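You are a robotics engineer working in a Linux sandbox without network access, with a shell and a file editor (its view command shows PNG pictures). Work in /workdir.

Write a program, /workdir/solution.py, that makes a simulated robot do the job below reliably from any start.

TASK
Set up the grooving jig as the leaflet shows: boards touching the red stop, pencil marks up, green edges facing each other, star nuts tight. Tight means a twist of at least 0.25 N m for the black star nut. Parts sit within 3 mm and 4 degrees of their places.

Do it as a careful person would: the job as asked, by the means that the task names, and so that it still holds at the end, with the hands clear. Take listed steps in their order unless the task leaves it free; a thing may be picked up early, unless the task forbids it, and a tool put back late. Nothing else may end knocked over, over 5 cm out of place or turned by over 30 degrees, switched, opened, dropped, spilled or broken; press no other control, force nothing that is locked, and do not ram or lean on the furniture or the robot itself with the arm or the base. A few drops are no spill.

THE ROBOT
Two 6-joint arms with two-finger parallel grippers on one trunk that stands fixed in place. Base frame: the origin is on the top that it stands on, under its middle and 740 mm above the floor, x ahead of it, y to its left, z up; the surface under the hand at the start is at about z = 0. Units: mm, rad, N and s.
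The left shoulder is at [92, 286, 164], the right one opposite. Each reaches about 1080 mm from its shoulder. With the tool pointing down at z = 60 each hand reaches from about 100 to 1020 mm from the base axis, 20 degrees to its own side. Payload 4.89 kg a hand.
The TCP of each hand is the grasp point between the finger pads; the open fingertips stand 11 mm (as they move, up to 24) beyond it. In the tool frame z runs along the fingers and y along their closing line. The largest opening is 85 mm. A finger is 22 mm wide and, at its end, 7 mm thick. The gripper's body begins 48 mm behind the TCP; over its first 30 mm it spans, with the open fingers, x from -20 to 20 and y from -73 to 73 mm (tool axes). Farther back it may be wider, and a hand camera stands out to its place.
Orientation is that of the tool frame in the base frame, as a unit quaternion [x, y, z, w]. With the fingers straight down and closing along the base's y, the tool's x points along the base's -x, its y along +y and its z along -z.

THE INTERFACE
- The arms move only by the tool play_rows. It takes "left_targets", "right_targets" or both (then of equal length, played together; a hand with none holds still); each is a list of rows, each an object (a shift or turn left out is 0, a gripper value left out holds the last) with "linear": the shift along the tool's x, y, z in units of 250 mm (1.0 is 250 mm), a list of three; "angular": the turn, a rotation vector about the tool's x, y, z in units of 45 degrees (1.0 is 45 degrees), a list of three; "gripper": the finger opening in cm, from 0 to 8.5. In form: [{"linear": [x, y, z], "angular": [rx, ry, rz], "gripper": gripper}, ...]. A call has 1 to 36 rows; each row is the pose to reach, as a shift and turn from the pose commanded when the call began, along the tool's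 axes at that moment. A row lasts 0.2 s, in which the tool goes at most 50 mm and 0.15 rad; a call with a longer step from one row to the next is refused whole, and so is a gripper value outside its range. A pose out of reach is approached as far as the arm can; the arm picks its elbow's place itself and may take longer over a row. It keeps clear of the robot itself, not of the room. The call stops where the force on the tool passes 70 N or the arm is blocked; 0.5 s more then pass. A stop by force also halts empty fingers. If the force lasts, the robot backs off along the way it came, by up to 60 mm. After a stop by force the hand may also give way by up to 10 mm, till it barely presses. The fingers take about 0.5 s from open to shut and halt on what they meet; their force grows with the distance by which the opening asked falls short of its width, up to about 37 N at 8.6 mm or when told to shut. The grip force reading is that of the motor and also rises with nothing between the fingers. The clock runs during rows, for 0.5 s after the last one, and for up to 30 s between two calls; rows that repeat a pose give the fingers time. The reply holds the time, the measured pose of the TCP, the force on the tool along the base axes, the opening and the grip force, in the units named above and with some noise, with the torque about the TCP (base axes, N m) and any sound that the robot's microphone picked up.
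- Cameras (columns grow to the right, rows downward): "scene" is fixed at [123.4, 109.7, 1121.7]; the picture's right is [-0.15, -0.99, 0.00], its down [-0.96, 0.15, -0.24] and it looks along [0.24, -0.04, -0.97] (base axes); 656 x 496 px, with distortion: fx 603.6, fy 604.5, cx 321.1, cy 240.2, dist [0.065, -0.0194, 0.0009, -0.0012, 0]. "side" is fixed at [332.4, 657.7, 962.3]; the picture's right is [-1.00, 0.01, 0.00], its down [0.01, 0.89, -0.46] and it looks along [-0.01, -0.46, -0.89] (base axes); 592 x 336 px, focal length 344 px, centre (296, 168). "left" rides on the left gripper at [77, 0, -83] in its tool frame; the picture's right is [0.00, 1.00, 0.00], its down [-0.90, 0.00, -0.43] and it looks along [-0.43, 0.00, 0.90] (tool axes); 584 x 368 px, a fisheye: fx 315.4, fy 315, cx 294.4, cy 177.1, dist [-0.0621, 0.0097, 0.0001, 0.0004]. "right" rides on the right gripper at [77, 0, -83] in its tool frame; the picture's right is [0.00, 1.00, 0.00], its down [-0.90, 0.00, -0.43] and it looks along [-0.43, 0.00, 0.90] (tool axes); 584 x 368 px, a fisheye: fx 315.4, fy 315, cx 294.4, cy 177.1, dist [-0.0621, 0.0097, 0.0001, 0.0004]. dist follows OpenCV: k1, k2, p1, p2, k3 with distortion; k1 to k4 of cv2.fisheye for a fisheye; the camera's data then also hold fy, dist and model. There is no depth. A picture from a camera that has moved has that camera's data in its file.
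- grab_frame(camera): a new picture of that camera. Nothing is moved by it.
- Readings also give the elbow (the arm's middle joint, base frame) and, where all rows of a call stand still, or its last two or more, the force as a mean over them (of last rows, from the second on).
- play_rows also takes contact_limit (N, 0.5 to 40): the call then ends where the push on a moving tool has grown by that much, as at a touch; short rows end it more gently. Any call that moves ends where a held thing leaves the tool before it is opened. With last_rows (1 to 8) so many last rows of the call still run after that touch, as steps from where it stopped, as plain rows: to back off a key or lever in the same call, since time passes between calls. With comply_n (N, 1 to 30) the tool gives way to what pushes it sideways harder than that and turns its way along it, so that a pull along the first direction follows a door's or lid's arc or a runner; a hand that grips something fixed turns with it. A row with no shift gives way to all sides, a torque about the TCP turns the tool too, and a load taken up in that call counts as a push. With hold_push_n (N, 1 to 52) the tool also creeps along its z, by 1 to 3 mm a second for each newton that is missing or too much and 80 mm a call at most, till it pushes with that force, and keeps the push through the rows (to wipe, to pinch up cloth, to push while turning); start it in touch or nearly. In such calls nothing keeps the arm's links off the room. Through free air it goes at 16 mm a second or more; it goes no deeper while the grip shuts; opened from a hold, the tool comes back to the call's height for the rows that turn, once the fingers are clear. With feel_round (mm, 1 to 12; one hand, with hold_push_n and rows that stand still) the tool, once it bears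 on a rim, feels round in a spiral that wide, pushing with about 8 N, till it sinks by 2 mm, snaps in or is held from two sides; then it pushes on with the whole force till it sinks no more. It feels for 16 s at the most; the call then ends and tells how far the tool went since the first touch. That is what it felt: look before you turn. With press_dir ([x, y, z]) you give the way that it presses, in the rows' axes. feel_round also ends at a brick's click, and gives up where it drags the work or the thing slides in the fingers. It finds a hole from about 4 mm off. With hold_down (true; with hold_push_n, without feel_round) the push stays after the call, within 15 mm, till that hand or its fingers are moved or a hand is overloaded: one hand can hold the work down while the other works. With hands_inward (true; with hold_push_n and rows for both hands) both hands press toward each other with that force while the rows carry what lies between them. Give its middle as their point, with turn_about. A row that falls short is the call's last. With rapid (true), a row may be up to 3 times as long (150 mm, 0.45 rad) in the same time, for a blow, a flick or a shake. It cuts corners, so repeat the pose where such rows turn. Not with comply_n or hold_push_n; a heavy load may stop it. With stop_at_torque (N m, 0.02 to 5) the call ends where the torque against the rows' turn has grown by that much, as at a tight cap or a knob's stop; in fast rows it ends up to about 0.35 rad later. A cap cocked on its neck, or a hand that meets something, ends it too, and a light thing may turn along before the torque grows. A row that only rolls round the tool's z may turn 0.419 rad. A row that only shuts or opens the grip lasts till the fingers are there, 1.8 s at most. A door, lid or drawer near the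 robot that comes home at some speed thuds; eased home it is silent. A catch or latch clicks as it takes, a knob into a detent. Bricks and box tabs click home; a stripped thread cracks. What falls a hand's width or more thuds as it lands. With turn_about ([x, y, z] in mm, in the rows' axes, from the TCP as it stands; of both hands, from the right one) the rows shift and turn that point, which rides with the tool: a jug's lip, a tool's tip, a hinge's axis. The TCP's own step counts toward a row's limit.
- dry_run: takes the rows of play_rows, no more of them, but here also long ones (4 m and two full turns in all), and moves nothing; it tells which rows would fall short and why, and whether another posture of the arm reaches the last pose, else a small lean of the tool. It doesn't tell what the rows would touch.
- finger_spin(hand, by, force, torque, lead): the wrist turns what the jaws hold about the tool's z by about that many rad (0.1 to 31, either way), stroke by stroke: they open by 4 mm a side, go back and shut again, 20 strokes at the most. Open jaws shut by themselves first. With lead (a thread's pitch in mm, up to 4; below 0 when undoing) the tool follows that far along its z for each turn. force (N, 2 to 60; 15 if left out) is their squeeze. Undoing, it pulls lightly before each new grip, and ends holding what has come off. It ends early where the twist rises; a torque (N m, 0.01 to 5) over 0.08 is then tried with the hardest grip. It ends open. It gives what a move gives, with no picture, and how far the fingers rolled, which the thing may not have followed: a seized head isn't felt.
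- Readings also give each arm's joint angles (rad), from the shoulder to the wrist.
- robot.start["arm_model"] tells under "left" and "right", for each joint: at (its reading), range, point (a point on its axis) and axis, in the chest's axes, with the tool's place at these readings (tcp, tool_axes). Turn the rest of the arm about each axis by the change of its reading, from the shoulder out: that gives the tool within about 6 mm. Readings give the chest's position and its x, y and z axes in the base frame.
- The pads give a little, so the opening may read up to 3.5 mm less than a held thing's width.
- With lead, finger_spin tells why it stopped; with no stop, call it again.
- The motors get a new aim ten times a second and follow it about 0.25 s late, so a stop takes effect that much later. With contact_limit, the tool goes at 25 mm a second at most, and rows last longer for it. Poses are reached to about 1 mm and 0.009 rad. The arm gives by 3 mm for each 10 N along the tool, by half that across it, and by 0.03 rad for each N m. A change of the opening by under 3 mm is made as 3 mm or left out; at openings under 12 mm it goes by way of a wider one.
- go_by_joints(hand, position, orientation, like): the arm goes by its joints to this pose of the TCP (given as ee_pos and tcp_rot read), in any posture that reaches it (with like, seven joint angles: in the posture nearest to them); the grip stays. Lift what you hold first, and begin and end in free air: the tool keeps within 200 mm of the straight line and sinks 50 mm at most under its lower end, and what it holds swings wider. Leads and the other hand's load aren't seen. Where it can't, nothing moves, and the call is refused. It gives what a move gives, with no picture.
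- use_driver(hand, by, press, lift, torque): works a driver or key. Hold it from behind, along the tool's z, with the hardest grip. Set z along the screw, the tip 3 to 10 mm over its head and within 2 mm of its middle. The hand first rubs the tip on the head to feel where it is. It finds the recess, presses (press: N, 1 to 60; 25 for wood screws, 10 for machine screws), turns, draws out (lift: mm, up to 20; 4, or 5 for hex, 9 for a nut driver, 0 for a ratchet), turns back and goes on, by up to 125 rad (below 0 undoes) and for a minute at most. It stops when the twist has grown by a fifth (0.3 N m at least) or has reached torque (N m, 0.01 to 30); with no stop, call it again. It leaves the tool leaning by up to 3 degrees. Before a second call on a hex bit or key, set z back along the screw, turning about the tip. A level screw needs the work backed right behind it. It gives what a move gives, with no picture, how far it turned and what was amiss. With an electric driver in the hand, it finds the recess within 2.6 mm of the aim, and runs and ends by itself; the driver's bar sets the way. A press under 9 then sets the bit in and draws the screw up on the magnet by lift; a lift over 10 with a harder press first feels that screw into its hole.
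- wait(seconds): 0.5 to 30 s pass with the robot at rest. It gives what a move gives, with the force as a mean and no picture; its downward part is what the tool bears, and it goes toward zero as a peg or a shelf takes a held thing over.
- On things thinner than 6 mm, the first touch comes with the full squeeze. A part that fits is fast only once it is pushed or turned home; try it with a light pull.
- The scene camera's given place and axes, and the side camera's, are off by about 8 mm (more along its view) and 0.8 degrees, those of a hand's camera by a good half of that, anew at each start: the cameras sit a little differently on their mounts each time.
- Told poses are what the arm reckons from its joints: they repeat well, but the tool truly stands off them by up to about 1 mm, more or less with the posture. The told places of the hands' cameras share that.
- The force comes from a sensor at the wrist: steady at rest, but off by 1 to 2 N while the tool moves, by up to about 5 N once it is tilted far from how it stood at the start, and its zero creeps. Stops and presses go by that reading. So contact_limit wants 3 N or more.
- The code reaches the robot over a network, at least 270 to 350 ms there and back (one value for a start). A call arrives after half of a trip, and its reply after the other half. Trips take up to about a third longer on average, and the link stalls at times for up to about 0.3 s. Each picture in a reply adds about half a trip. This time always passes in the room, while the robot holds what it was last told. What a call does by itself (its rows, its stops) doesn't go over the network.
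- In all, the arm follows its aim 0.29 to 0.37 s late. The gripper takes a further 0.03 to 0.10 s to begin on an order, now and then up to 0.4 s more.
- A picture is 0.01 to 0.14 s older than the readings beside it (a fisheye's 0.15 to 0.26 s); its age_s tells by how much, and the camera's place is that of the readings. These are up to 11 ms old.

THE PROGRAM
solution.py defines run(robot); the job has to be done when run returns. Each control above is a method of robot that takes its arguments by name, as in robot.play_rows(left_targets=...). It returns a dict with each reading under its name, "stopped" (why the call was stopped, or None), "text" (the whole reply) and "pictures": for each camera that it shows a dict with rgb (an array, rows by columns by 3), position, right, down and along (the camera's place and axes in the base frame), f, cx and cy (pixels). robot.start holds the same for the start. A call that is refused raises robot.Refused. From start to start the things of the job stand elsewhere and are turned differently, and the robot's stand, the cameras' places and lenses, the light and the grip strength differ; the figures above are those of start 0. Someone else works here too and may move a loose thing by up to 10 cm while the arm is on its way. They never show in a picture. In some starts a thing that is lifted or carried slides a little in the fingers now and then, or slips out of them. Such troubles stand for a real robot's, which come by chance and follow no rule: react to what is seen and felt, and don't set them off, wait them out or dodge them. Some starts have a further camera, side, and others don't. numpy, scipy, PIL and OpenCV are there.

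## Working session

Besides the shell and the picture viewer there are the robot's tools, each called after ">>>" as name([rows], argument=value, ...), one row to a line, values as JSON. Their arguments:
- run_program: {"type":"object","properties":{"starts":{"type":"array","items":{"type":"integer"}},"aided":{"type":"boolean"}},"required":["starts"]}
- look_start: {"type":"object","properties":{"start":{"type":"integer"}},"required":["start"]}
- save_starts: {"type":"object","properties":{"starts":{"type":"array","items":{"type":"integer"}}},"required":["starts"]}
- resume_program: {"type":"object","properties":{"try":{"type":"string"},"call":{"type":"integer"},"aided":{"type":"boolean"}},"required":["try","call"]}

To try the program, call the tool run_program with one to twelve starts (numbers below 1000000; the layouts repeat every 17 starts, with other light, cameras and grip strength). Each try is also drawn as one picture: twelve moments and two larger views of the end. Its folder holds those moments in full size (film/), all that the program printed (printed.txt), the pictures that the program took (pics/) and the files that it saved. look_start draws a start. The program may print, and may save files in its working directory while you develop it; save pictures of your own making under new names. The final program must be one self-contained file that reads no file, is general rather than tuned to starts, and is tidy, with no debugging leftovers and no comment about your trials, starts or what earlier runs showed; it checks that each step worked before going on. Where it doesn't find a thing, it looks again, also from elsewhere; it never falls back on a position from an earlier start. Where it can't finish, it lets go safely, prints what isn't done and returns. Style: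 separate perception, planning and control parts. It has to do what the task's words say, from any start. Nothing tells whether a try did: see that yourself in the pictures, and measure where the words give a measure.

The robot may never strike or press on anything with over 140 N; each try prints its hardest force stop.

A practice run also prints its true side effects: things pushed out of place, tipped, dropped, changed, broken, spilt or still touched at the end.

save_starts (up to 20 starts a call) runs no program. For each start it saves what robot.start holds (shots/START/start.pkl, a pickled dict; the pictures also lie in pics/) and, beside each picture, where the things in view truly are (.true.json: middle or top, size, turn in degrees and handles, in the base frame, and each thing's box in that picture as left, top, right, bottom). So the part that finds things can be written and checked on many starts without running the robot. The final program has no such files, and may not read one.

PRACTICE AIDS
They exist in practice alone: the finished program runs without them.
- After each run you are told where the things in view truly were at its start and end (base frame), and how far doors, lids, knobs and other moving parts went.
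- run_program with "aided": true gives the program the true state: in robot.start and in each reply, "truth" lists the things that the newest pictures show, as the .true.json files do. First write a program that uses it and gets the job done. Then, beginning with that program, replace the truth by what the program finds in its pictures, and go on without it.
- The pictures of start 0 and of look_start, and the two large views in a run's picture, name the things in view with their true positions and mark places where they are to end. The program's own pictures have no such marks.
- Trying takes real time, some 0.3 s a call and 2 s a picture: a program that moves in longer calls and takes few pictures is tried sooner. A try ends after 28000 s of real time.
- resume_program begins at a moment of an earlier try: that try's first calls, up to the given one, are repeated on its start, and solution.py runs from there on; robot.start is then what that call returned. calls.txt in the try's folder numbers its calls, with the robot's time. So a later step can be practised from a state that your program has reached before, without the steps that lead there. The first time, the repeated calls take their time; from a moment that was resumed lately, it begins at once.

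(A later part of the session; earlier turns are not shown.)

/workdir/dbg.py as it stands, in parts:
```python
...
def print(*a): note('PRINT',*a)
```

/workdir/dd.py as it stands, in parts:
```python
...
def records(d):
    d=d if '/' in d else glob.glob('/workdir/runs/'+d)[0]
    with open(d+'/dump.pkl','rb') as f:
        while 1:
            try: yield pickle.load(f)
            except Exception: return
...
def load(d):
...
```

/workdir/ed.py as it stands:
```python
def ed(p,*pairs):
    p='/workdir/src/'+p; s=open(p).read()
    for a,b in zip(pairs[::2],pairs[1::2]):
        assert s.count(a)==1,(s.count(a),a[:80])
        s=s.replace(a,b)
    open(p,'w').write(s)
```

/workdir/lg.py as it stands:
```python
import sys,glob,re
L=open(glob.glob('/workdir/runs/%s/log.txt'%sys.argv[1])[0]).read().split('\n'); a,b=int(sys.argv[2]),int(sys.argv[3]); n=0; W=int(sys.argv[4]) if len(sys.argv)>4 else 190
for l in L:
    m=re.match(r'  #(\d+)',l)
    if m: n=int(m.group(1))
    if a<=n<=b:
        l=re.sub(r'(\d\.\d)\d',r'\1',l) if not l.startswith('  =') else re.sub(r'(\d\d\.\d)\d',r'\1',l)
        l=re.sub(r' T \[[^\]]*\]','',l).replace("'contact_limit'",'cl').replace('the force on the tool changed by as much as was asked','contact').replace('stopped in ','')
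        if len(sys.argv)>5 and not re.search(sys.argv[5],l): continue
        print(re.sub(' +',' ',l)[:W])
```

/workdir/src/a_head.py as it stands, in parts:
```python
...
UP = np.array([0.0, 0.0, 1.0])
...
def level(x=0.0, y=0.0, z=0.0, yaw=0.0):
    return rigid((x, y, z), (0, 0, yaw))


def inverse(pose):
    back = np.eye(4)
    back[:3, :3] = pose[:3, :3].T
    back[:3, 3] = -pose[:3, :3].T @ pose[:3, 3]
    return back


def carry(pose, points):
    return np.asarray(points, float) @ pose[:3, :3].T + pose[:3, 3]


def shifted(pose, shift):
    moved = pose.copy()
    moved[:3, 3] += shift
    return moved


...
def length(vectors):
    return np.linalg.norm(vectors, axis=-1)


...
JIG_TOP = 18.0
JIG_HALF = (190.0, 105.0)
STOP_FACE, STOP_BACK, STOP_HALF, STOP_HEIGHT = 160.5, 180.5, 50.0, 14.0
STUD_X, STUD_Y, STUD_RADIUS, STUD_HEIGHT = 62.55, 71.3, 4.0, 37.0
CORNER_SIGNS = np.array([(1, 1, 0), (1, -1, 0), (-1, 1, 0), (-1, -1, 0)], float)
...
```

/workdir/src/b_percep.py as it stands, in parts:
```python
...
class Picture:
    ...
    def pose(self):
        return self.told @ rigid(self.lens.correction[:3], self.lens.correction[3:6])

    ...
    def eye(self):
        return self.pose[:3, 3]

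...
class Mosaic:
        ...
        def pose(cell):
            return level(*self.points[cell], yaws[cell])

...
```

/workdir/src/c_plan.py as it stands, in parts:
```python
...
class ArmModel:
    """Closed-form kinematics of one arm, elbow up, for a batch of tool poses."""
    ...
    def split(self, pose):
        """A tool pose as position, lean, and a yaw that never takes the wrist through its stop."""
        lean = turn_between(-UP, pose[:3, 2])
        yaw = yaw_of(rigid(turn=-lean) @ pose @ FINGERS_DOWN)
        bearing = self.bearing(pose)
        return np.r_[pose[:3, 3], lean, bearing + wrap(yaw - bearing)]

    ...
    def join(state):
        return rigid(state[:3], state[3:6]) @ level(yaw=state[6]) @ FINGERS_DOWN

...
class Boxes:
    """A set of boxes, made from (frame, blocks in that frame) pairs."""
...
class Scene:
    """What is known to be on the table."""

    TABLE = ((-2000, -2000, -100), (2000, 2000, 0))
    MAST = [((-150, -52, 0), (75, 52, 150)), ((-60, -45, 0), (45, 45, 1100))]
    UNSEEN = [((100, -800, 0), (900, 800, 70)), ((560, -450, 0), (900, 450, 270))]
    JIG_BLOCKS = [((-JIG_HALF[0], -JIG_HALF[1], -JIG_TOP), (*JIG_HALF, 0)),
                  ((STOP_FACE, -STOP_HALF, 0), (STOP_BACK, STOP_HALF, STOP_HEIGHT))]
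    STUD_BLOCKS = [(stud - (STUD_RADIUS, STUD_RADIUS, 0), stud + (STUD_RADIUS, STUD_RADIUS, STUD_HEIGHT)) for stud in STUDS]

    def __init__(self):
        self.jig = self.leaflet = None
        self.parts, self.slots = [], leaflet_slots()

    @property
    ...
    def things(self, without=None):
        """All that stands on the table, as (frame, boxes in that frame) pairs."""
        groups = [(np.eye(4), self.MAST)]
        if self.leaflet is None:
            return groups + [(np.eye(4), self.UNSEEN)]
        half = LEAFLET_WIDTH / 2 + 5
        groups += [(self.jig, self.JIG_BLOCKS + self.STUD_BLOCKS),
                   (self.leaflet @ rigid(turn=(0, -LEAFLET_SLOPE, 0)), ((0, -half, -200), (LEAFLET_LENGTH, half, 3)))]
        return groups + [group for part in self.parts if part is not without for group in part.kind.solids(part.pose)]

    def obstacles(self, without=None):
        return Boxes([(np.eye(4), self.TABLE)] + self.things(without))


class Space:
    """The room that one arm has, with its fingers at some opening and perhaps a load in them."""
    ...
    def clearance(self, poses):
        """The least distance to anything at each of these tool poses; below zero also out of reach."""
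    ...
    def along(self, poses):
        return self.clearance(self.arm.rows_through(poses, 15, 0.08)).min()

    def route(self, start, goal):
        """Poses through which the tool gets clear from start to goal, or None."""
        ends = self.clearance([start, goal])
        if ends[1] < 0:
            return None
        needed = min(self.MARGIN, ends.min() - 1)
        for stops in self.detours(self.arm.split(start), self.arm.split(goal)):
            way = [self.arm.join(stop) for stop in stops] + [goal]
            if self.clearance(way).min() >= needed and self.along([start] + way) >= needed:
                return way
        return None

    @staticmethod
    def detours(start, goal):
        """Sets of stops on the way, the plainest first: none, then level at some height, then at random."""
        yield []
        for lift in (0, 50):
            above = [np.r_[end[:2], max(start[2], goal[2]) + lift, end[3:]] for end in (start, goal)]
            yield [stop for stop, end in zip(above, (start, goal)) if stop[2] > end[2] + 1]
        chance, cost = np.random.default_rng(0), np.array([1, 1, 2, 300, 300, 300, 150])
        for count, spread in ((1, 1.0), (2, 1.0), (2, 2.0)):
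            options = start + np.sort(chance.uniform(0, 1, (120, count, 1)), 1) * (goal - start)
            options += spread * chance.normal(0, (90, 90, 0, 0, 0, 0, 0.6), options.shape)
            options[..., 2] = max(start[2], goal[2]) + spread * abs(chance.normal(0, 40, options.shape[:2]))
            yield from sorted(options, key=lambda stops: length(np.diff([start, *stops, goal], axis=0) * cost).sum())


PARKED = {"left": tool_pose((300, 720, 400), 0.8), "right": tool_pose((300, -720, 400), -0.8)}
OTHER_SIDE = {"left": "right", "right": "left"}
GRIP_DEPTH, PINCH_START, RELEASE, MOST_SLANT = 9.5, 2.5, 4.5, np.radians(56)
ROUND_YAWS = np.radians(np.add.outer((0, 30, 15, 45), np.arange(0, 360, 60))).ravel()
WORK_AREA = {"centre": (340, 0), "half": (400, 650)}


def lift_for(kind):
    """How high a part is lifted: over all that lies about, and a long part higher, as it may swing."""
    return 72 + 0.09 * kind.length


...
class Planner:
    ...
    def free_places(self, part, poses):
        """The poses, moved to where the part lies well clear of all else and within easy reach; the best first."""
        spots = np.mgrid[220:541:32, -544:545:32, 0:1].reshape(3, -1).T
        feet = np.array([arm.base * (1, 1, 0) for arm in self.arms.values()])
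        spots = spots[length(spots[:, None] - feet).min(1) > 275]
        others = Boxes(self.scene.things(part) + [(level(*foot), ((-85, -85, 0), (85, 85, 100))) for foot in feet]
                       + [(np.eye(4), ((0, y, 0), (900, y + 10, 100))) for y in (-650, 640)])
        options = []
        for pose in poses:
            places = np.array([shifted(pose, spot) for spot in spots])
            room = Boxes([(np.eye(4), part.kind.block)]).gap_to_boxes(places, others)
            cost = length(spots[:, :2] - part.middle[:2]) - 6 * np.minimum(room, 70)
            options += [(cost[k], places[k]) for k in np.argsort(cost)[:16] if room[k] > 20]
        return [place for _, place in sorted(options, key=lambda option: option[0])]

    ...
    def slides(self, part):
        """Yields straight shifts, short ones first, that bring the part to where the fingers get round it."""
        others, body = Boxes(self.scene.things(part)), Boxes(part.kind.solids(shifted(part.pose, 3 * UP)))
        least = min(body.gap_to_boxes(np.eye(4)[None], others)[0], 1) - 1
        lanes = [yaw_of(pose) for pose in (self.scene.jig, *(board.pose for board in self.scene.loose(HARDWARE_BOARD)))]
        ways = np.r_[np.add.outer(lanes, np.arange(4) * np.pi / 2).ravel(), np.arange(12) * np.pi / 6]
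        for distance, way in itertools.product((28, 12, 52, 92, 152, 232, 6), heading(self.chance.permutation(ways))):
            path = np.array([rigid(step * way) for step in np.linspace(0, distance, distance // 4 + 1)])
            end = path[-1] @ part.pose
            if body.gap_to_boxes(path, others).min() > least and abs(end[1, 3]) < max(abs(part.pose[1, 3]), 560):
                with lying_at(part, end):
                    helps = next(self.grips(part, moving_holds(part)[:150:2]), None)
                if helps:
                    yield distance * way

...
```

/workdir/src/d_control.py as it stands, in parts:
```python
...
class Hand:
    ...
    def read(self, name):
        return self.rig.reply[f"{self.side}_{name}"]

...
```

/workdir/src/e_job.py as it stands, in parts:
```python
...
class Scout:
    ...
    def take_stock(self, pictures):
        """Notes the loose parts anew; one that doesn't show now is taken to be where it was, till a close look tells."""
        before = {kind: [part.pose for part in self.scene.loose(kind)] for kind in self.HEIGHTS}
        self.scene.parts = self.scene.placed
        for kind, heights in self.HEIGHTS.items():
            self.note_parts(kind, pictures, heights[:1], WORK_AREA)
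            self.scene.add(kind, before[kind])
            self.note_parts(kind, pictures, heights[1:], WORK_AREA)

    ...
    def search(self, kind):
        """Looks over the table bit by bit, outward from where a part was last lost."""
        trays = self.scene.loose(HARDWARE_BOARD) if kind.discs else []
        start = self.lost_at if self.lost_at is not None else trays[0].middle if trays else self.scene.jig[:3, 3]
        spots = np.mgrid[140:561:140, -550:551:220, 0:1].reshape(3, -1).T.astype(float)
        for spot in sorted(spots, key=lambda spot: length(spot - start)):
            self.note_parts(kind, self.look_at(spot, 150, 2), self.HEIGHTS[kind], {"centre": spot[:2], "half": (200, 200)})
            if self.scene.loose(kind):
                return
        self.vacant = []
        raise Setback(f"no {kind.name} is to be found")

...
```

```bash
cd /workdir && cat t_noway.py; python3 lg.py 019_start91 430 440 260; python3 lg.py 019_start93 196 262 170 "^[^ ]|INSPECT|STOP" | cut -c1-220
```

```text
import sys
from dd import *
import pickle
st=pickle.load(open(glob.glob('shots/*/start.pkl')[0],'rb'))
for r in records(sys.argv[1]):
    if r[0]=='noway':
        _,n,side,aim,goal,hg,gap,grip,things,balls=r
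        arm=S.ArmModel(st['arm_model'][side],st['chest position'])
        obs=S.Boxes([(np.eye(4),S.Scene.TABLE)]+things)
        for g in (hg,gap):
            sp=S.Space(arm,obs,balls,g)
            print(n,side,g,sp.clearance([aim,goal]),arm.solve(np.array([aim,goal]))[2])
        print(arm.solve(np.array([aim,goal]))[0])
        break
 #430 t1093.9 r 3r <257.7 -182.7 94.6 y179.8 t179.8> F [1. 0.2 0. ] gap 39.2 25.4 
 #431 look right pic155 <257.7 -182.7 94.6 y179.8 t179.8>
 = refit_round star nut, (pic155), <257.6 -182.4 83.8 y59.9 t0.11>, ndarray, (2.50, 0.40, 1.50, 0.15, 0.02, 0.15) -> (<258.2 -182.4 83.9 y59.9 t0.45>, 0.84) 0.4s
 = fit_jig <0.04 0.23 -0.03 y-0.03 t0.00>
 #432 t1096.0 r 2r <256.7 -182.3 94.7 y179.8 t179.8> F [ 0.6 0.7 -0.1] gap 39.2 25.8 
 #433 look right pic156 <256.7 -182.3 94.7 y179.8 t179.8>
 = refit_round star nut, (pic156), <257.1 -182.0 84.0 y59.9 t0.11>, ndarray, (2.50, 0.40, 1.50, 0.15, 0.02, 0.15) -> (<257.4 -182.0 83.9 y59.9 t0.29>, 0.88) 0.4s
 = fit_jig <0.08 0.11 -0.02 y-0.03 t0.00>
< line_up <256.7 -182.4 83.8 y179.8 t179.9>
 #434 t1098.8 r 6r {cl: 4.0} <257.6 -182.5 89.7 y179.8 t179.8> F [ 3. 0.6 -1.8] gap 39.2 25.9 STOP row 6 (right hand): contact; the commanded pose now lies on the row's line, as far along as t
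 #435 t1163.0 finger_spin r 0r {'by': 31, 'force': 15, 'torque': 0.4, 'lead': np.float64(1.2)} <258.1 -182.7 86.0 y49.7 t178.9> F [ 0.9 0.5 -0.9] gap 58.0 0.0 
 TEXT fingers rolled: 17.97 | strokes: 7
 #436 t1227.6 finger_spin r 0r {'by': 31, 'force': 15, 'torque': 0.4, 'lead': np.float64(1.2)} <257.9 -182.4 82.7 y49.3 t179.3> F [ 0.2 0.5 -0.5] gap 58.0 0.0 
 TEXT fingers rolled: 15.78 | strokes: 6
 #437 t1244.5 finger_spin r 0r {'by': 31, 'force': 15, 'torque': 0.4, 'lead': np.float64(1.2)} <258.4 -182.3 82.7 y-149.6 t179.0> F [ 1. -0.4 0.9] gap 39.2 31.6 STOP the force on the tool passed its limit at 70 N (the readings are from after the stop); the com
 TEXT stops so far: 1, the hardest at 70 N | fingers rolled: 0.17 | strokes: 1
 #438 t1256.4 finger_spin r 0r {'by': 31, 'force': 15, 'torque': 0.4, 'lead': np.float64(1.2)} <258.8 -182.5 82.3 y-162.2 t178.6> F [ 1.2 0.2 -1. ] gap 58.0 0.0 STOP the twist at the wrist rose to the torque asked for
 TEXT stops so far: 1, the hardest at 70 N | fingers rolled: 0.1 | strokes: 2
 #439 t1258.3 r 5r <259.0 -182.5 132.3 y-162.2 t178.6> F [ 0.5 0.1 -1.1] gap 58.0 0.1 
 TEXT stops so far: 1, the hardest at 70 N
> see_on_stud slot:star nut[-63. 71.]
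 #440 t1260.2 r 5r <257.8 -182.4 146.5 y179.8 t179.7> F [ 0.3 0.7 -0.9] gap 85.0 0.0 
 TEXT stops so far: 1, the hardest at 70 N
STOCK strip(135 -287 16 y-10 t0) rail(281 -439 12 y-5 t0) rail(265 -370 12 y-2 t0) board(434 -83 9 y-90 t0) r nut(368 -289 23 y164 t46) r nut(426 -361 24 y18 t1) r nut(48
> square_boards 
> see_to (slot:board[ 0. 26.], slot:board[ 0. -26.])
INSPECT board<0.2 26.7 15.6 y-0.1 t0.3> board<0.1 -26.0 15.7 y0.3 t0.4> strip<0.0 71.3 16.0 y-0.0 t0.0> unseen 0
> regrip fence strip<134.5 -286.5 16.0 y-10.3 t0.0>, (<351.1 -70.0 45.7 y90.0 t0.0>, <351.1 -70.0 45.7 y-89.9 t0.0>)
< regrip (Grip(right fence strip<134.5 -286.5 16.0 y-10.3 t0.0> hold<101.4 0.0 14.3 y180.0 t150.0> o54), <348.0 -544.0 16.0 y0.0 t0.0>)
> examine fence strip<134.5 -286.5 16.0 y-10.3 t0.0>
> regrip fence strip<134.2 -286.6 16.0 y-10.4 t0.0>, (<351.1 -70.0 45.7 y90.0 t0.0>, <351.1 -70.0 45.7 y-89.9 t0.0>)
< regrip (Grip(right fence strip<134.2 -286.6 16.0 y-10.4 t0.0> hold<101.4 0.0 14.3 y180.0 t150.0> o54), <348.0 -544.0 16.0 y0.0 t0.0>)
> take Grip(right fence strip<134.2 -286.6 16.0 y-10.4 t0.0> hold<101.4 0.0 14.3 y180.0 t150.0> o54)
< take right
> set_down right, <348.0 -544.0 16.0 y0.0 t0.0>
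 #226 t530.2 r 10r {cl: 4.0} <454.6 -544.2 28.6 y-179.8 t136.6> F [ 1.3 -1.5 -0.9] gap 36.0 32.1 STOP row 10 (right hand): contact; the commanded pose now lies on the row
> examine fence strip<348.0 -544.0 16.0 y0.0 t0.0>
> take Grip(right fence strip<348.9 -544.6 16.0 y0.1 t0.0> hold<0.0 0.0 13.4 y180.0 t180.0> o54)
< take right
> slip_over_studs right, <0.0 -71.3 27.5 y-0.0 t0.0>
> line_up right, <0.0 -71.3 27.5 y-0.0 t0.0>, 28.5, 0.4
< line_up <351.2 -69.6 59.3 y-90.0 t179.9>
> see_to (slot:fence strip[ 0. -71.])
INSPECT board<0.2 26.7 15.6 y-0.1 t0.3> board<0.1 -26.0 15.7 y0.3 t0.4> strip<0.0 71.3 16.0 y-0.0 t0.0> strip<-1.0 -73.2 11.3 y-0.1 t1.0> unseen 0
! Setback in see_to a fence strip lies beside its place
PRINT fence strip 2: a fence strip lies beside its place
> recover 
```

```bash
cd /workdir && python3 t_noway.py 019_start93; python3 t_noway.py 019_start94; cat t_plan2.py; cat t_cover.py
```

```text
174 left 85.2 [93.   -5.57] [0.62 1.2 ]
174 left 42 [93.    7.23] [0.62 1.2 ]
[[-1.27 -0.31  1.69  1.38  1.57 -0.46]
 [ 1.4   0.55  1.45  2.    1.57  1.21]]
169 left 85.1 [93.   10.58] [0.63 1.18]
169 left 54 [93.   10.58] [0.63 1.18]
[[-1.25 -0.3   1.69  1.39  1.57 -0.45]
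 [ 1.35  0.44  1.62  2.06  1.57  1.17]]
import sys
from t_plan import *
st=pickle.load(open('shots/0/start.pkl','rb'))
NF=pickle.load(open('nutfits.pkl','rb'))
def f(p): return '(%d,%d y%d t%d)'%(*p[:2,3],np.degrees(yaw_of(p)),np.degrees(tilt_of(p)))
for s in eval(sys.argv[1]):
    sc=scene_of(s); T=[t for t in truth(s) if t['centre'][1]<680]
    for p in sc.parts:
        t=min(T,key=lambda t:length(np.array(t['centre'][:2])-p.pose[:2,3])+50*(p.kind is HARDWARE_BOARD))
        if p.kind is NUT and t['tilt']:
            R=level(yaw=np.radians(t['yaw']))@rigid(turn=(0,np.radians(t['tilt']),0)); p.pose=shifted(R,t['centre']-carry(R,(0,0,-12.5)))
            p.pose=shifted(p.pose,max(0,-NUT.underside(p.pose))*UP)
    for p in sc.parts:
        if p.kind is HARDWARE_BOARD: p.pose[2,3]=9
        if p.kind is WASHER: p.pose[2,3]=19
        if p.kind is NUT:
            for s_,t,pose,_ in NF:
                if s_%17==s and length(carry(pose,(0,0,-12.5))-carry(p.pose,(0,0,-12.5)))<8 and t['tilt']: p.pose=pose
    pl=Planner(sc,{k:ArmModel(st['arm_model'][k],st['chest position']) for k in('left','right')}); out=[]; t0=time.time()
    for slot in sc.slots:
        k=slot.kind
        rel=shifted(slot.pose,{BOARD:(-8.5,6.5*np.sign(slot.pose[1,3]),0),STRIP:(0,0,11.5),WASHER:(0,0,5)}.get(k,(0,0,0)))
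        places=[sc.jig@rel@level(yaw=t) for t in slot.turns]; o=''
        if not sc.loose(k): out.append('none'); continue
        for n in range(5):
            p=pl.handiest(sc.loose(k),places); plan=pl.transfer(p,places)
            if plan:
                sl=np.degrees(slant_of(plan[0].tool_at(p.pose)))
                o+=plan[0].side[0]+('/%d'%sl if sl>1 else '')+('' if plan[0].opening-k.width>15 else '.%d'%(plan[0].opening-k.width)); pl.working=plan[0].side; break
            plan=pl.regrip(p,places)
            if not plan: o+='FAIL'+f(p.pose)+str(p.pose[:3,2]); pickle.dump((sc,p),open('/tmp/fail_%d_%d.pkl'%(s,p.pose[1,3]),'wb')); break
            g=plan[0]; o+='[%s%s s%d>%s s%d]'%(g.side[0],f(p.pose),np.degrees(slant_of(g.tool_at(p.pose))),f(plan[1]),np.degrees(slant_of(g.tool_at(plan[1])))); p.pose=plan[1]
        sc.occupy(slot,p); p.pose=sc.jig@(level(*rel[:2,3],16) if k is BOARD else slot.pose)
        if slot is sc.slots[1]:
            for _ in range(1):
              for sl_,start,travel,gap in pl.squaring_pushes(.8):
                ok=pl.fingertips_at(sc.jig@start,gap,True)
                if ok and slant_of(ok[1])>.01: o+='push%d'%np.degrees(slant_of(ok[1]))
                if not ok: o+='NOPUSH'
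                sc.note_push(sl_,start)
        out.append(o)
    print(s,'%.0fs'%(time.time()-t0),' '.join(out),flush=True)
import sys
from t_plan import *
st=pickle.load(open('shots/0/start.pkl','rb'))
kind={'w':WASHER,'n':NUT}[sys.argv[1]]; N=int(sys.argv[2]); rng=np.random.default_rng(int(sys.argv[3]))
res=Counter(); t00=time.time()
for trial in range(N):
    s=int(rng.integers(17)); sc=scene_of(s)
    for p in sc.parts:
        if p.kind is HARDWARE_BOARD: p.pose[2,3]=9
        if p.kind is WASHER: p.pose[2,3]=19
        if p.kind is NUT and p.pose[2,3]<30: p.pose[2,3]=25
    k=int(rng.integers(4)); slot=sc.slots_of(kind)[k]
    for sl in sc.slots[:sc.slots.index(slot)]:
        p=sc.loose(sl.kind)[0]; sc.occupy(sl,p); p.pose=sc.jig@sl.pose
    part=sc.loose(kind)[0]; others=Boxes(sc.things(part)); src=part.pose[:3,3].copy(); dst=(sc.jig@slot.pose)[:3,3]
    def gap(pose): return Boxes(kind.solids(pose)).gap_to_boxes(np.eye(4)[None],others)[0]
    while 1:
        xy=(src+(dst-src)*rng.uniform())[:2]+rng.normal(0,20,2); tilt=0 if kind is WASHER else rng.choice([0,49,86,180])
        pose=level(*xy,0,rng.uniform(0,7))@rigid(turn=(0,np.radians(tilt),0)); pose=shifted(pose,-kind.underside(pose)*UP)
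        hs=[h for h in (0,9,18,34,46) if gap(shifted(pose,(h+0.3)*UP))>0 and (h==0 or others.gap_to_balls(np.array([[[*carry(pose,kind.middle)[:2],h-1,0]]]))[0]<=0)]
        if hs: break
    h=hs[0]; pose=shifted(pose,h*UP)
    if rng.uniform()<0.6:
        way=heading(rng.uniform(0,7))
        for n in range(30):
            nxt=shifted(pose,way)
            if gap(shifted(nxt,0.3*UP))<=0 or h and others.gap_to_balls(np.array([[[*carry(nxt,kind.middle)[:2],h-1,0]]]))[0]>0: break
            pose=nxt
    part.pose=pose; loc=carry(inverse(sc.jig),part.middle)
    pl=Planner(sc,{k:ArmModel(st['arm_model'][k],st['chest position']) for k in('left','right')})
    rel=shifted(slot.pose,5*UP*(kind is WASHER)); places=[sc.jig@rel@level(yaw=t) for t in slot.turns]; o=''; t0=time.time()
    for n in range(6):
        plan=pl.transfer(part,places)
        if plan: o+='T'; sl=np.degrees(slant_of(plan[0].tool_at(part.pose))); res['slant%d'%(round(sl/10)*10)]+=1; break
        plan=pl.regrip(part,places)
        if plan: o+='R'; part.pose=plan[1]; part.pose=shifted(part.pose,-kind.underside(part.pose)*UP); continue
        for other in pl.neighbours(part):
            plan=plan or pl.regrip(other)
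        if plan: o+='N'; plan[0].part.pose=plan[1]; continue
        plan=pl.drag(part)
        if plan: o+='D'; part.pose=shifted(part.pose,plan[2]); continue
        o+='X'; break
    res[o]+=1
    if o[-1]!='T' or time.time()-t0>25: print(s,o,'h',h,'tilt',tilt,'jig',loc,'world',pose[:3,3],'%.0fs'%(time.time()-t0),flush=True); pickle.dump((sc,part,places),open('/tmp/cov_%s_%d.pkl'%(sys.argv[1],trial),'wb')); print('   trial',trial)
print(res,time.time()-t00)
```

```bash
cd /workdir && cp -r src src_ctx5 && python3 - <<'E'
from ed import ed
s=open('src/c_plan.py').read()
a=s.index('    def route(self, start, goal):'); b=s.index('PARKED = {')
new='''    def route(self, start, goal):
        """Poses through which the tool gets clear from start to goal, or None."""
        ends = self.clearance([start, goal])
        if ends[1] < 0:
            return None
        needed = min(self.MARGIN, ends.min() - 1)

        def free(*poses):
            return self.along(poses) >= needed

        def ways():
            yield []
            for lift in (0, 50):
                rises = [(end, max(start[2, 3], goal[2, 3]) + lift - end[2, 3]) for end in (start, goal)]
                yield [shifted(end, rise * UP) for end, rise in rises if rise > 1]
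            outward, inward, stops = [], [], self.stops_between(start, goal)
            for stop in stops[self.clearance(stops) > needed][:200]:
                if free(start, stop):
                    outward.append(stop)
                    yield from ([stop, *more] for more in [[]] + [[other] for other in inward[:4]])
                if free(stop, goal):
                    inward.append(stop)
                    yield from ([other, stop] for other in outward[:4])

        return next(([*way, goal] for way in ways() if free(start, *way, goal)), None)

    def stops_between(self, start, goal):
        """Poses scattered about the straight way, none lower than its lower end; those first that lengthen it least."""
        chance, cost = np.random.default_rng(0), np.array([1, 1, 1, 300, 300, 300, 150])
        start, goal = self.arm.split(start), self.arm.split(goal)
        stops = start + np.clip(chance.uniform(-0.2, 1.2, (500, 1)), 0, 1) * (goal - start)
        stops += chance.uniform(0.5, 2, (500, 1)) * chance.normal(0, (90, 90, 0, 0, 0, 0, 0.5), stops.shape)
        stops[:, 2] = chance.uniform(min(start[2], goal[2]), max(start[2], goal[2]) + 120, 500)
        order = np.argsort(length((stops - start) * cost) + length((stops - goal) * cost))
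        return np.array([self.arm.join(stop) for stop in stops[order]])


'''
open('src/c_plan.py','w').write(s[:a]+new+s[b:])
ed('c_plan.py',
'''    UNSEEN = [((100, -800, 0), (900, 800, 70)), ((560, -450, 0), (900, 450, 270))]
''','''    UNSEEN = [((100, -800, 0), (900, 800, 70)), ((560, -450, 0), (900, 450, 270)), ((685, -2000, 0), (900, 2000, 2000))]
    WALL = [((-2000, -BENCH_BACK - 200, -JIG_TOP), (2000, -BENCH_BACK, 2000))]
    BENCH_ENDS = [((x, -BENCH_BACK, -JIG_TOP), (x + 10, BENCH_BACK, 100)) for x in (-BENCH_HALF - 10, BENCH_HALF)]
''',
'''self.JIG_BLOCKS + self.STUD_BLOCKS),''','''self.JIG_BLOCKS + self.STUD_BLOCKS + self.WALL),''',
'''        spots = np.mgrid[220:541:32, -544:545:32, 0:1].reshape(3, -1).T
''','''        spots = np.mgrid[220:541:32, -640:641:32, 0:1].reshape(3, -1).T
''',
'''        spots = spots[length(spots[:, None] - feet).min(1) > 275]
        others = Boxes(self.scene.things(part) + [(level(*foot), ((-85, -85, 0), (85, 85, 100))) for foot in feet]
                       + [(np.eye(4), ((0, y, 0), (900, y + 10, 100))) for y in (-650, 640)])
''','''        spots = spots[(length(spots[:, None] - feet).min(1) > 275) & self.scene.on_bench(spots, 70)]
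        others = Boxes(self.scene.things(part) + [(self.scene.jig, Scene.BENCH_ENDS)]
                       + [(level(*foot), ((-85, -85, 0), (85, 85, 100))) for foot in feet])
''',
'''    def obstacles(self, without=None):''','''    def on_bench(self, points, margin):
        local = carry(inverse(self.jig), points)
        return (abs(local[..., 0]) < BENCH_HALF - margin) & (local[..., 1] > margin - BENCH_BACK)

    def obstacles(self, without=None):''',
''' and abs(end[1, 3]) < max(abs(part.pose[1, 3]), 560):''',''' and self.scene.on_bench(end[:3, 3], 45):''')
ed('a_head.py','''JIG_HALF = (190.0, 105.0)
''','''JIG_HALF = (190.0, 105.0)
BENCH_HALF, BENCH_BACK = 615.0, 455.0    # from the jig to the bench's ends, and to the wall behind it
''')
E
./build.sh; grep -n "def find_jig" -A32 src/b_percep.py | head -70; grep -n "WORK_AREA\|640\|650" src/*.py; cat t_plan.py
```

```text
395:def find_jig(pictures):
396-    stop = ("red", box_test((STOP_BACK - STOP_FACE) / 2, STOP_HALF, ((STOP_FACE + STOP_BACK) / 2, 0)), 0.4)
397-    found = Mosaic(pictures, JIG_TOP, cell=4).find(slab_patches("plywood", *JIG_HALF) + [stop], JIG_HALF, 2 * np.pi, 0.75, 1)
398-    return found[0] if found else None
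399-
400-
401-def find_leaflet(pictures, jig):
402-    """The middle of the leaflet's lower edge; its x points away from the robot."""
403-    half = LEAFLET_WIDTH / 2
404-    patches = [("paper", box_test(8, half, (10, 0)), 0.4), ("paper", box_test(8, half, (-10, 0)), -0.4),
405-               ("paper", lambda x, y: (abs(x - 10) <= 8) & (abs(abs(y) - half - 14) <= 10), -0.2)]
406-    mosaic = Mosaic(pictures, 0.0, jig[:2, 3] + (260, 0), (150, 520))
407-    found = mosaic.find(patches, (50, half), np.radians(24), 0.3, 1, np.radians(1))
408-    return found[0] if found else None
409-
410-
411-# ---------------------------------------------------------------------------- flat parts
412-
413-def flat_edges(kind, flush):
414-    """The edges that run along the part, and those that tell how far along it lies; no side shows of a `flush` part."""
415-    half, side = kind.length / 2, kind.width / 2
416-    corners = rectangle(-half, half, side)
417-    if kind is BOARD:
418-        corners = [(-half, -21), (-144.2, -19), (-144.2, -side), (144.2, -side), (144.2, -19), (half, -21)]
419-        corners += [(x, -y) for x, y in corners[::-1]]
420-    if kind is RAIL:
421-        corners[:2] = [(x, y + GREEN_BAND) for x, y in corners[:2]]
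422-    outline = outline_edges(corners, 0, kind.material, 4)
423-    outline.solid_below = outline.outward[:, 1] > -0.5 if kind is RAIL else not flush
424-    lengthwise = abs(outline.along[:, 0]) > 0.7
425-    model = [outline.only(lengthwise), outline.only(~lengthwise)]
426-    if kind.hole_offset:
427-        centres = [(-kind.hole_offset, 0, 0), (kind.hole_offset, 0, 0)]
src/c_plan.py:330:WORK_AREA = {"centre": (340, 0), "half": (400, 650)}
src/c_plan.py:535:        spots = np.mgrid[220:541:32, -640:641:32, 0:1].reshape(3, -1).T
src/e_job.py:102:            self.note_parts(kind, pictures, heights[:1], WORK_AREA)
src/e_job.py:104:            self.note_parts(kind, pictures, heights[1:], WORK_AREA)
import pickle,time,numpy as np,solution as S
from solution import *
from truth import truth
np.set_printoptions(precision=1,suppress=True,linewidth=200)
KIND={'maple':BOARD,'strip':STRIP,'rail':RAIL,'wide washer':WASHER,'star nut':NUT,'hardware':HARDWARE_BOARD}
def scene_of(s):
    T=[t for t in truth(s) if t['centre'][1]<680]; sc=Scene()
    for t in T:
        k=[v for n,v in KIND.items() if n in t['name']]
        if k: sc.parts.append(Part(k[0],level(*t['centre'][:2],t['centre'][2]+k[0].thickness/2,np.radians(t['yaw']+(90 if k[0] is RAIL else 0)))))
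        if 'leaflet' in t['name']: sc.leaflet=level(t['centre'][0]-96.5,t['centre'][1],0,np.radians(t['yaw']+90))
    hb=sc.loose(HARDWARE_BOARD)[0].pose[:3,3]
    JX={0:(330,80),1:(330,-120),2:(330,-20),3:(330,80),4:(330,-120),5:(330,-120),6:(330,-120),7:(330,-120),8:(280,-70),9:(230,-20),10:(330,-20),11:(330,80),12:(330,80),13:(330,80),14:(280,130),15:(280,-70),16:(330,-20)}
    sc.jig=level(*JX[s],18,np.pi/2); return sc
if __name__=='__main__':
  st=pickle.load(open('shots/0/start.pkl','rb'))
  arms=[ArmModel(st['arm_model'][k],st['chest position']) for k in('left','right')]
  park=[tool_pose((300,720,400),0.8),tool_pose((300,-720,400),-0.8)]
  for s in range(17):
    sc=scene_of(s); out=[]
    for p in sc.parts:
        k=p.kind
        if k not in(BOARD,STRIP,RAIL): continue
        best=None
        for off in (0,15,-15,30,-30,45,-45,60,-60,75,-75):
            for a in (0,1):
                sp=Space(arms[a],sc.obstacles(p),arms[1-a].balls(park[1-a][None])[0],k.width+8)
                for f in (0,np.pi):
                    G=p.pose@tool_pose((off,0,tip_reach(k.width)-9),f)
                    c=sp.clearance([G,shifted(G,(0,0,80))]).min()
                    if c>2 and (best is None or abs(off)==abs(best[0])): best=(off,(best[1] if best else '')+'LR'[a])
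        out.append('%s:%s%s'%(k.name[-5:],*(best or ('NONE',''))))
    print(s,' '.join(out))
```

```bash
cd /workdir && python3 - <<'E'
from ed import ed
ed('c_plan.py','''WORK_AREA = {"centre": (340, 0), "half": (400, 650)}
''','')
ed('e_job.py','''        self.scene.parts = self.scene.placed
''','''        self.scene.parts = self.scene.placed
        bench = {"centre": (340, self.scene.jig[1, 3]), "half": (400, BENCH_HALF + 35)}
''','heights[:1], WORK_AREA','heights[:1], bench','heights[1:], WORK_AREA','heights[1:], bench',
'''        spots = np.mgrid[140:561:140, -550:551:220, 0:1].reshape(3, -1).T.astype(float)
''','''        spots = np.mgrid[140:561:140, -550:551:220, 0:1].reshape(3, -1).T + self.scene.jig[:3, 3] * (0, 1, 0)
''')
E
./build.sh; cat > t_noway.py <<'E'
import sys,time
from dd import *
import pickle
st=pickle.load(open(glob.glob('shots/*/start.pkl')[0],'rb'))
for r in records(sys.argv[1]):
    if r[0]=='noway':
        _,n,side,aim,goal,hg,gap,grip,things,balls=r
        arm=S.ArmModel(st['arm_model'][side],st['chest position'])
        obs=S.Boxes([(np.eye(4),S.Scene.TABLE)]+things)
        for g in (hg,gap):
            sp=S.Space(arm,obs,balls,g); t=time.time(); w=sp.route(aim,goal)
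            print(n,side,g,sp.clearance([aim,goal]),w and [x[:3,3] for x in w],time.time()-t)
E
python3 t_noway.py 019_start93; python3 t_noway.py 019_start94; timeout 500 python3 t_plan2.py "range(17)"
```

```text
174 left 85.2 [93.   -5.57] None 0.004486083984375
174 left 42 [93.    7.23] None 21.791078090667725
195 left 85.2 [93.   0.2] None 25.829869031906128
195 left 54 [93.   10.85] None 16.040156602859497
169 left 85.1 [93.   10.58] None 21.001668214797974
169 left 54 [93.   10.58] None 20.595603942871094
0 7s l l l.12 l l r l l l l l l.6 [r(462,-240 y-34 t179) s55>(476,-256 y179 t86) s38][r(476,-256 y179 t86) s54>(476,-256 y180 t0) s31]l [r(226,-359 y172 t0) s24>(316,-288 y135 t0) s24]r
1 10s l l r.6 [l(269,339 y-3 t0) s14>(316,288 y-90 t0) s14]l r [r(186,-538 y-169 t0) s30>(284,-608 y180 t0) s29]r r r r r r [r(462,-102 y-146 t48) s24>(412,160 y-90 t0) s24]r [r(239,-408 y90 t0) s24>(348,-416 y-29 t0) s24]r [r(565,43 y-94 t88) s11>(476,160 y168 t49) s27]l/49
2 1s l l r l r r r/40.6 r r r l l r/15 r
3 1s l l l l r l l l l l l l l l
4 1s r.12 l r l r r r r r r l r r r
5 3s r l r l r r r r r r l r.12 r [r(202,-440 y89 t0) s24>(348,-448 y0 t0) s24]r
6 2s l l r l r [r(243,-557 y-65 t0) s15>(284,-608 y0 t0) s14]r r r r r l l/19 r.6 r
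7 4s l l r l r r r r r r l l/24 [r(463,-273 y-64 t49) s34>(444,-416 y-46 t0) s14]r [r(465,66 y173 t46) s35>(476,160 y167 t0) s11]r
8 7s r lpush11 l [l(134,-286 y170 t0) s0>(316,288 y-135 t0) s0]l [r(266,-370 y178 t0) s15>(316,-576 y180 t0) s14]r [r(281,-439 y175 t0) s15>(348,-480 y180 t0) s14]r r r r r l/3 r/47 r [r(482,-222 y-53 t48) s24>(412,-384 y43 t0) s24]r
9 7s l lpush11 l [l(158,-237 y-10 t0) s0>(476,-416 y-90 t0) s0]r r [r(250,-351 y-175 t0) s14>(348,-416 y135 t0) s14]r r/40.6 r r r l l r [r(440,-140 y-79 t48) s12>(380,-320 y14 t0) s36]r
10 5s l l r l r [r(278,-447 y1 t0) s14>(348,-448 y-90 t0) s14]r r/40.6 r r r r l l [r(191,-370 y-153 t0) s34>(348,-384 y90 t0) s34]r
11 3s l l l [l(198,596 y-4 t0) s14>(284,608 y0 t0) s14]l r r l/40.6 l l/40.6 l l l l l
12 2s l l l.6 [l(211,526 y-8 t0) s29>(284,608 y0 t0) s29]l r r l l l l l/4 l r l
13 3s l l l l r [r(209,-311 y-177 t0) s29>(316,-256 y-135 t0) s29]r l/40.6 l l l l l r l
14 1s l l l l r l l/40.6 l l l l l r r
15 7s r lpush11 [r(167,-305 y-6 t0) s14>(476,-480 y45 t0) s14]r [l(259,428 y-69 t0) s29>(348,416 y0 t0) s29]l [r(243,-396 y170 t0) s14>(412,-512 y90 t0) s14]r [r(220,-498 y165 t0) s14>(316,-544 y180 t0) s14]r r r r r l/13 l r r
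16 6s r.12 l r.12 l r [r(262,-318 y174 t0) s14>(348,-384 y-135 t0) s14]r r r r r l l l [r(178,-352 y32 t0) s35>(348,-352 y-90 t0) s35]r
```

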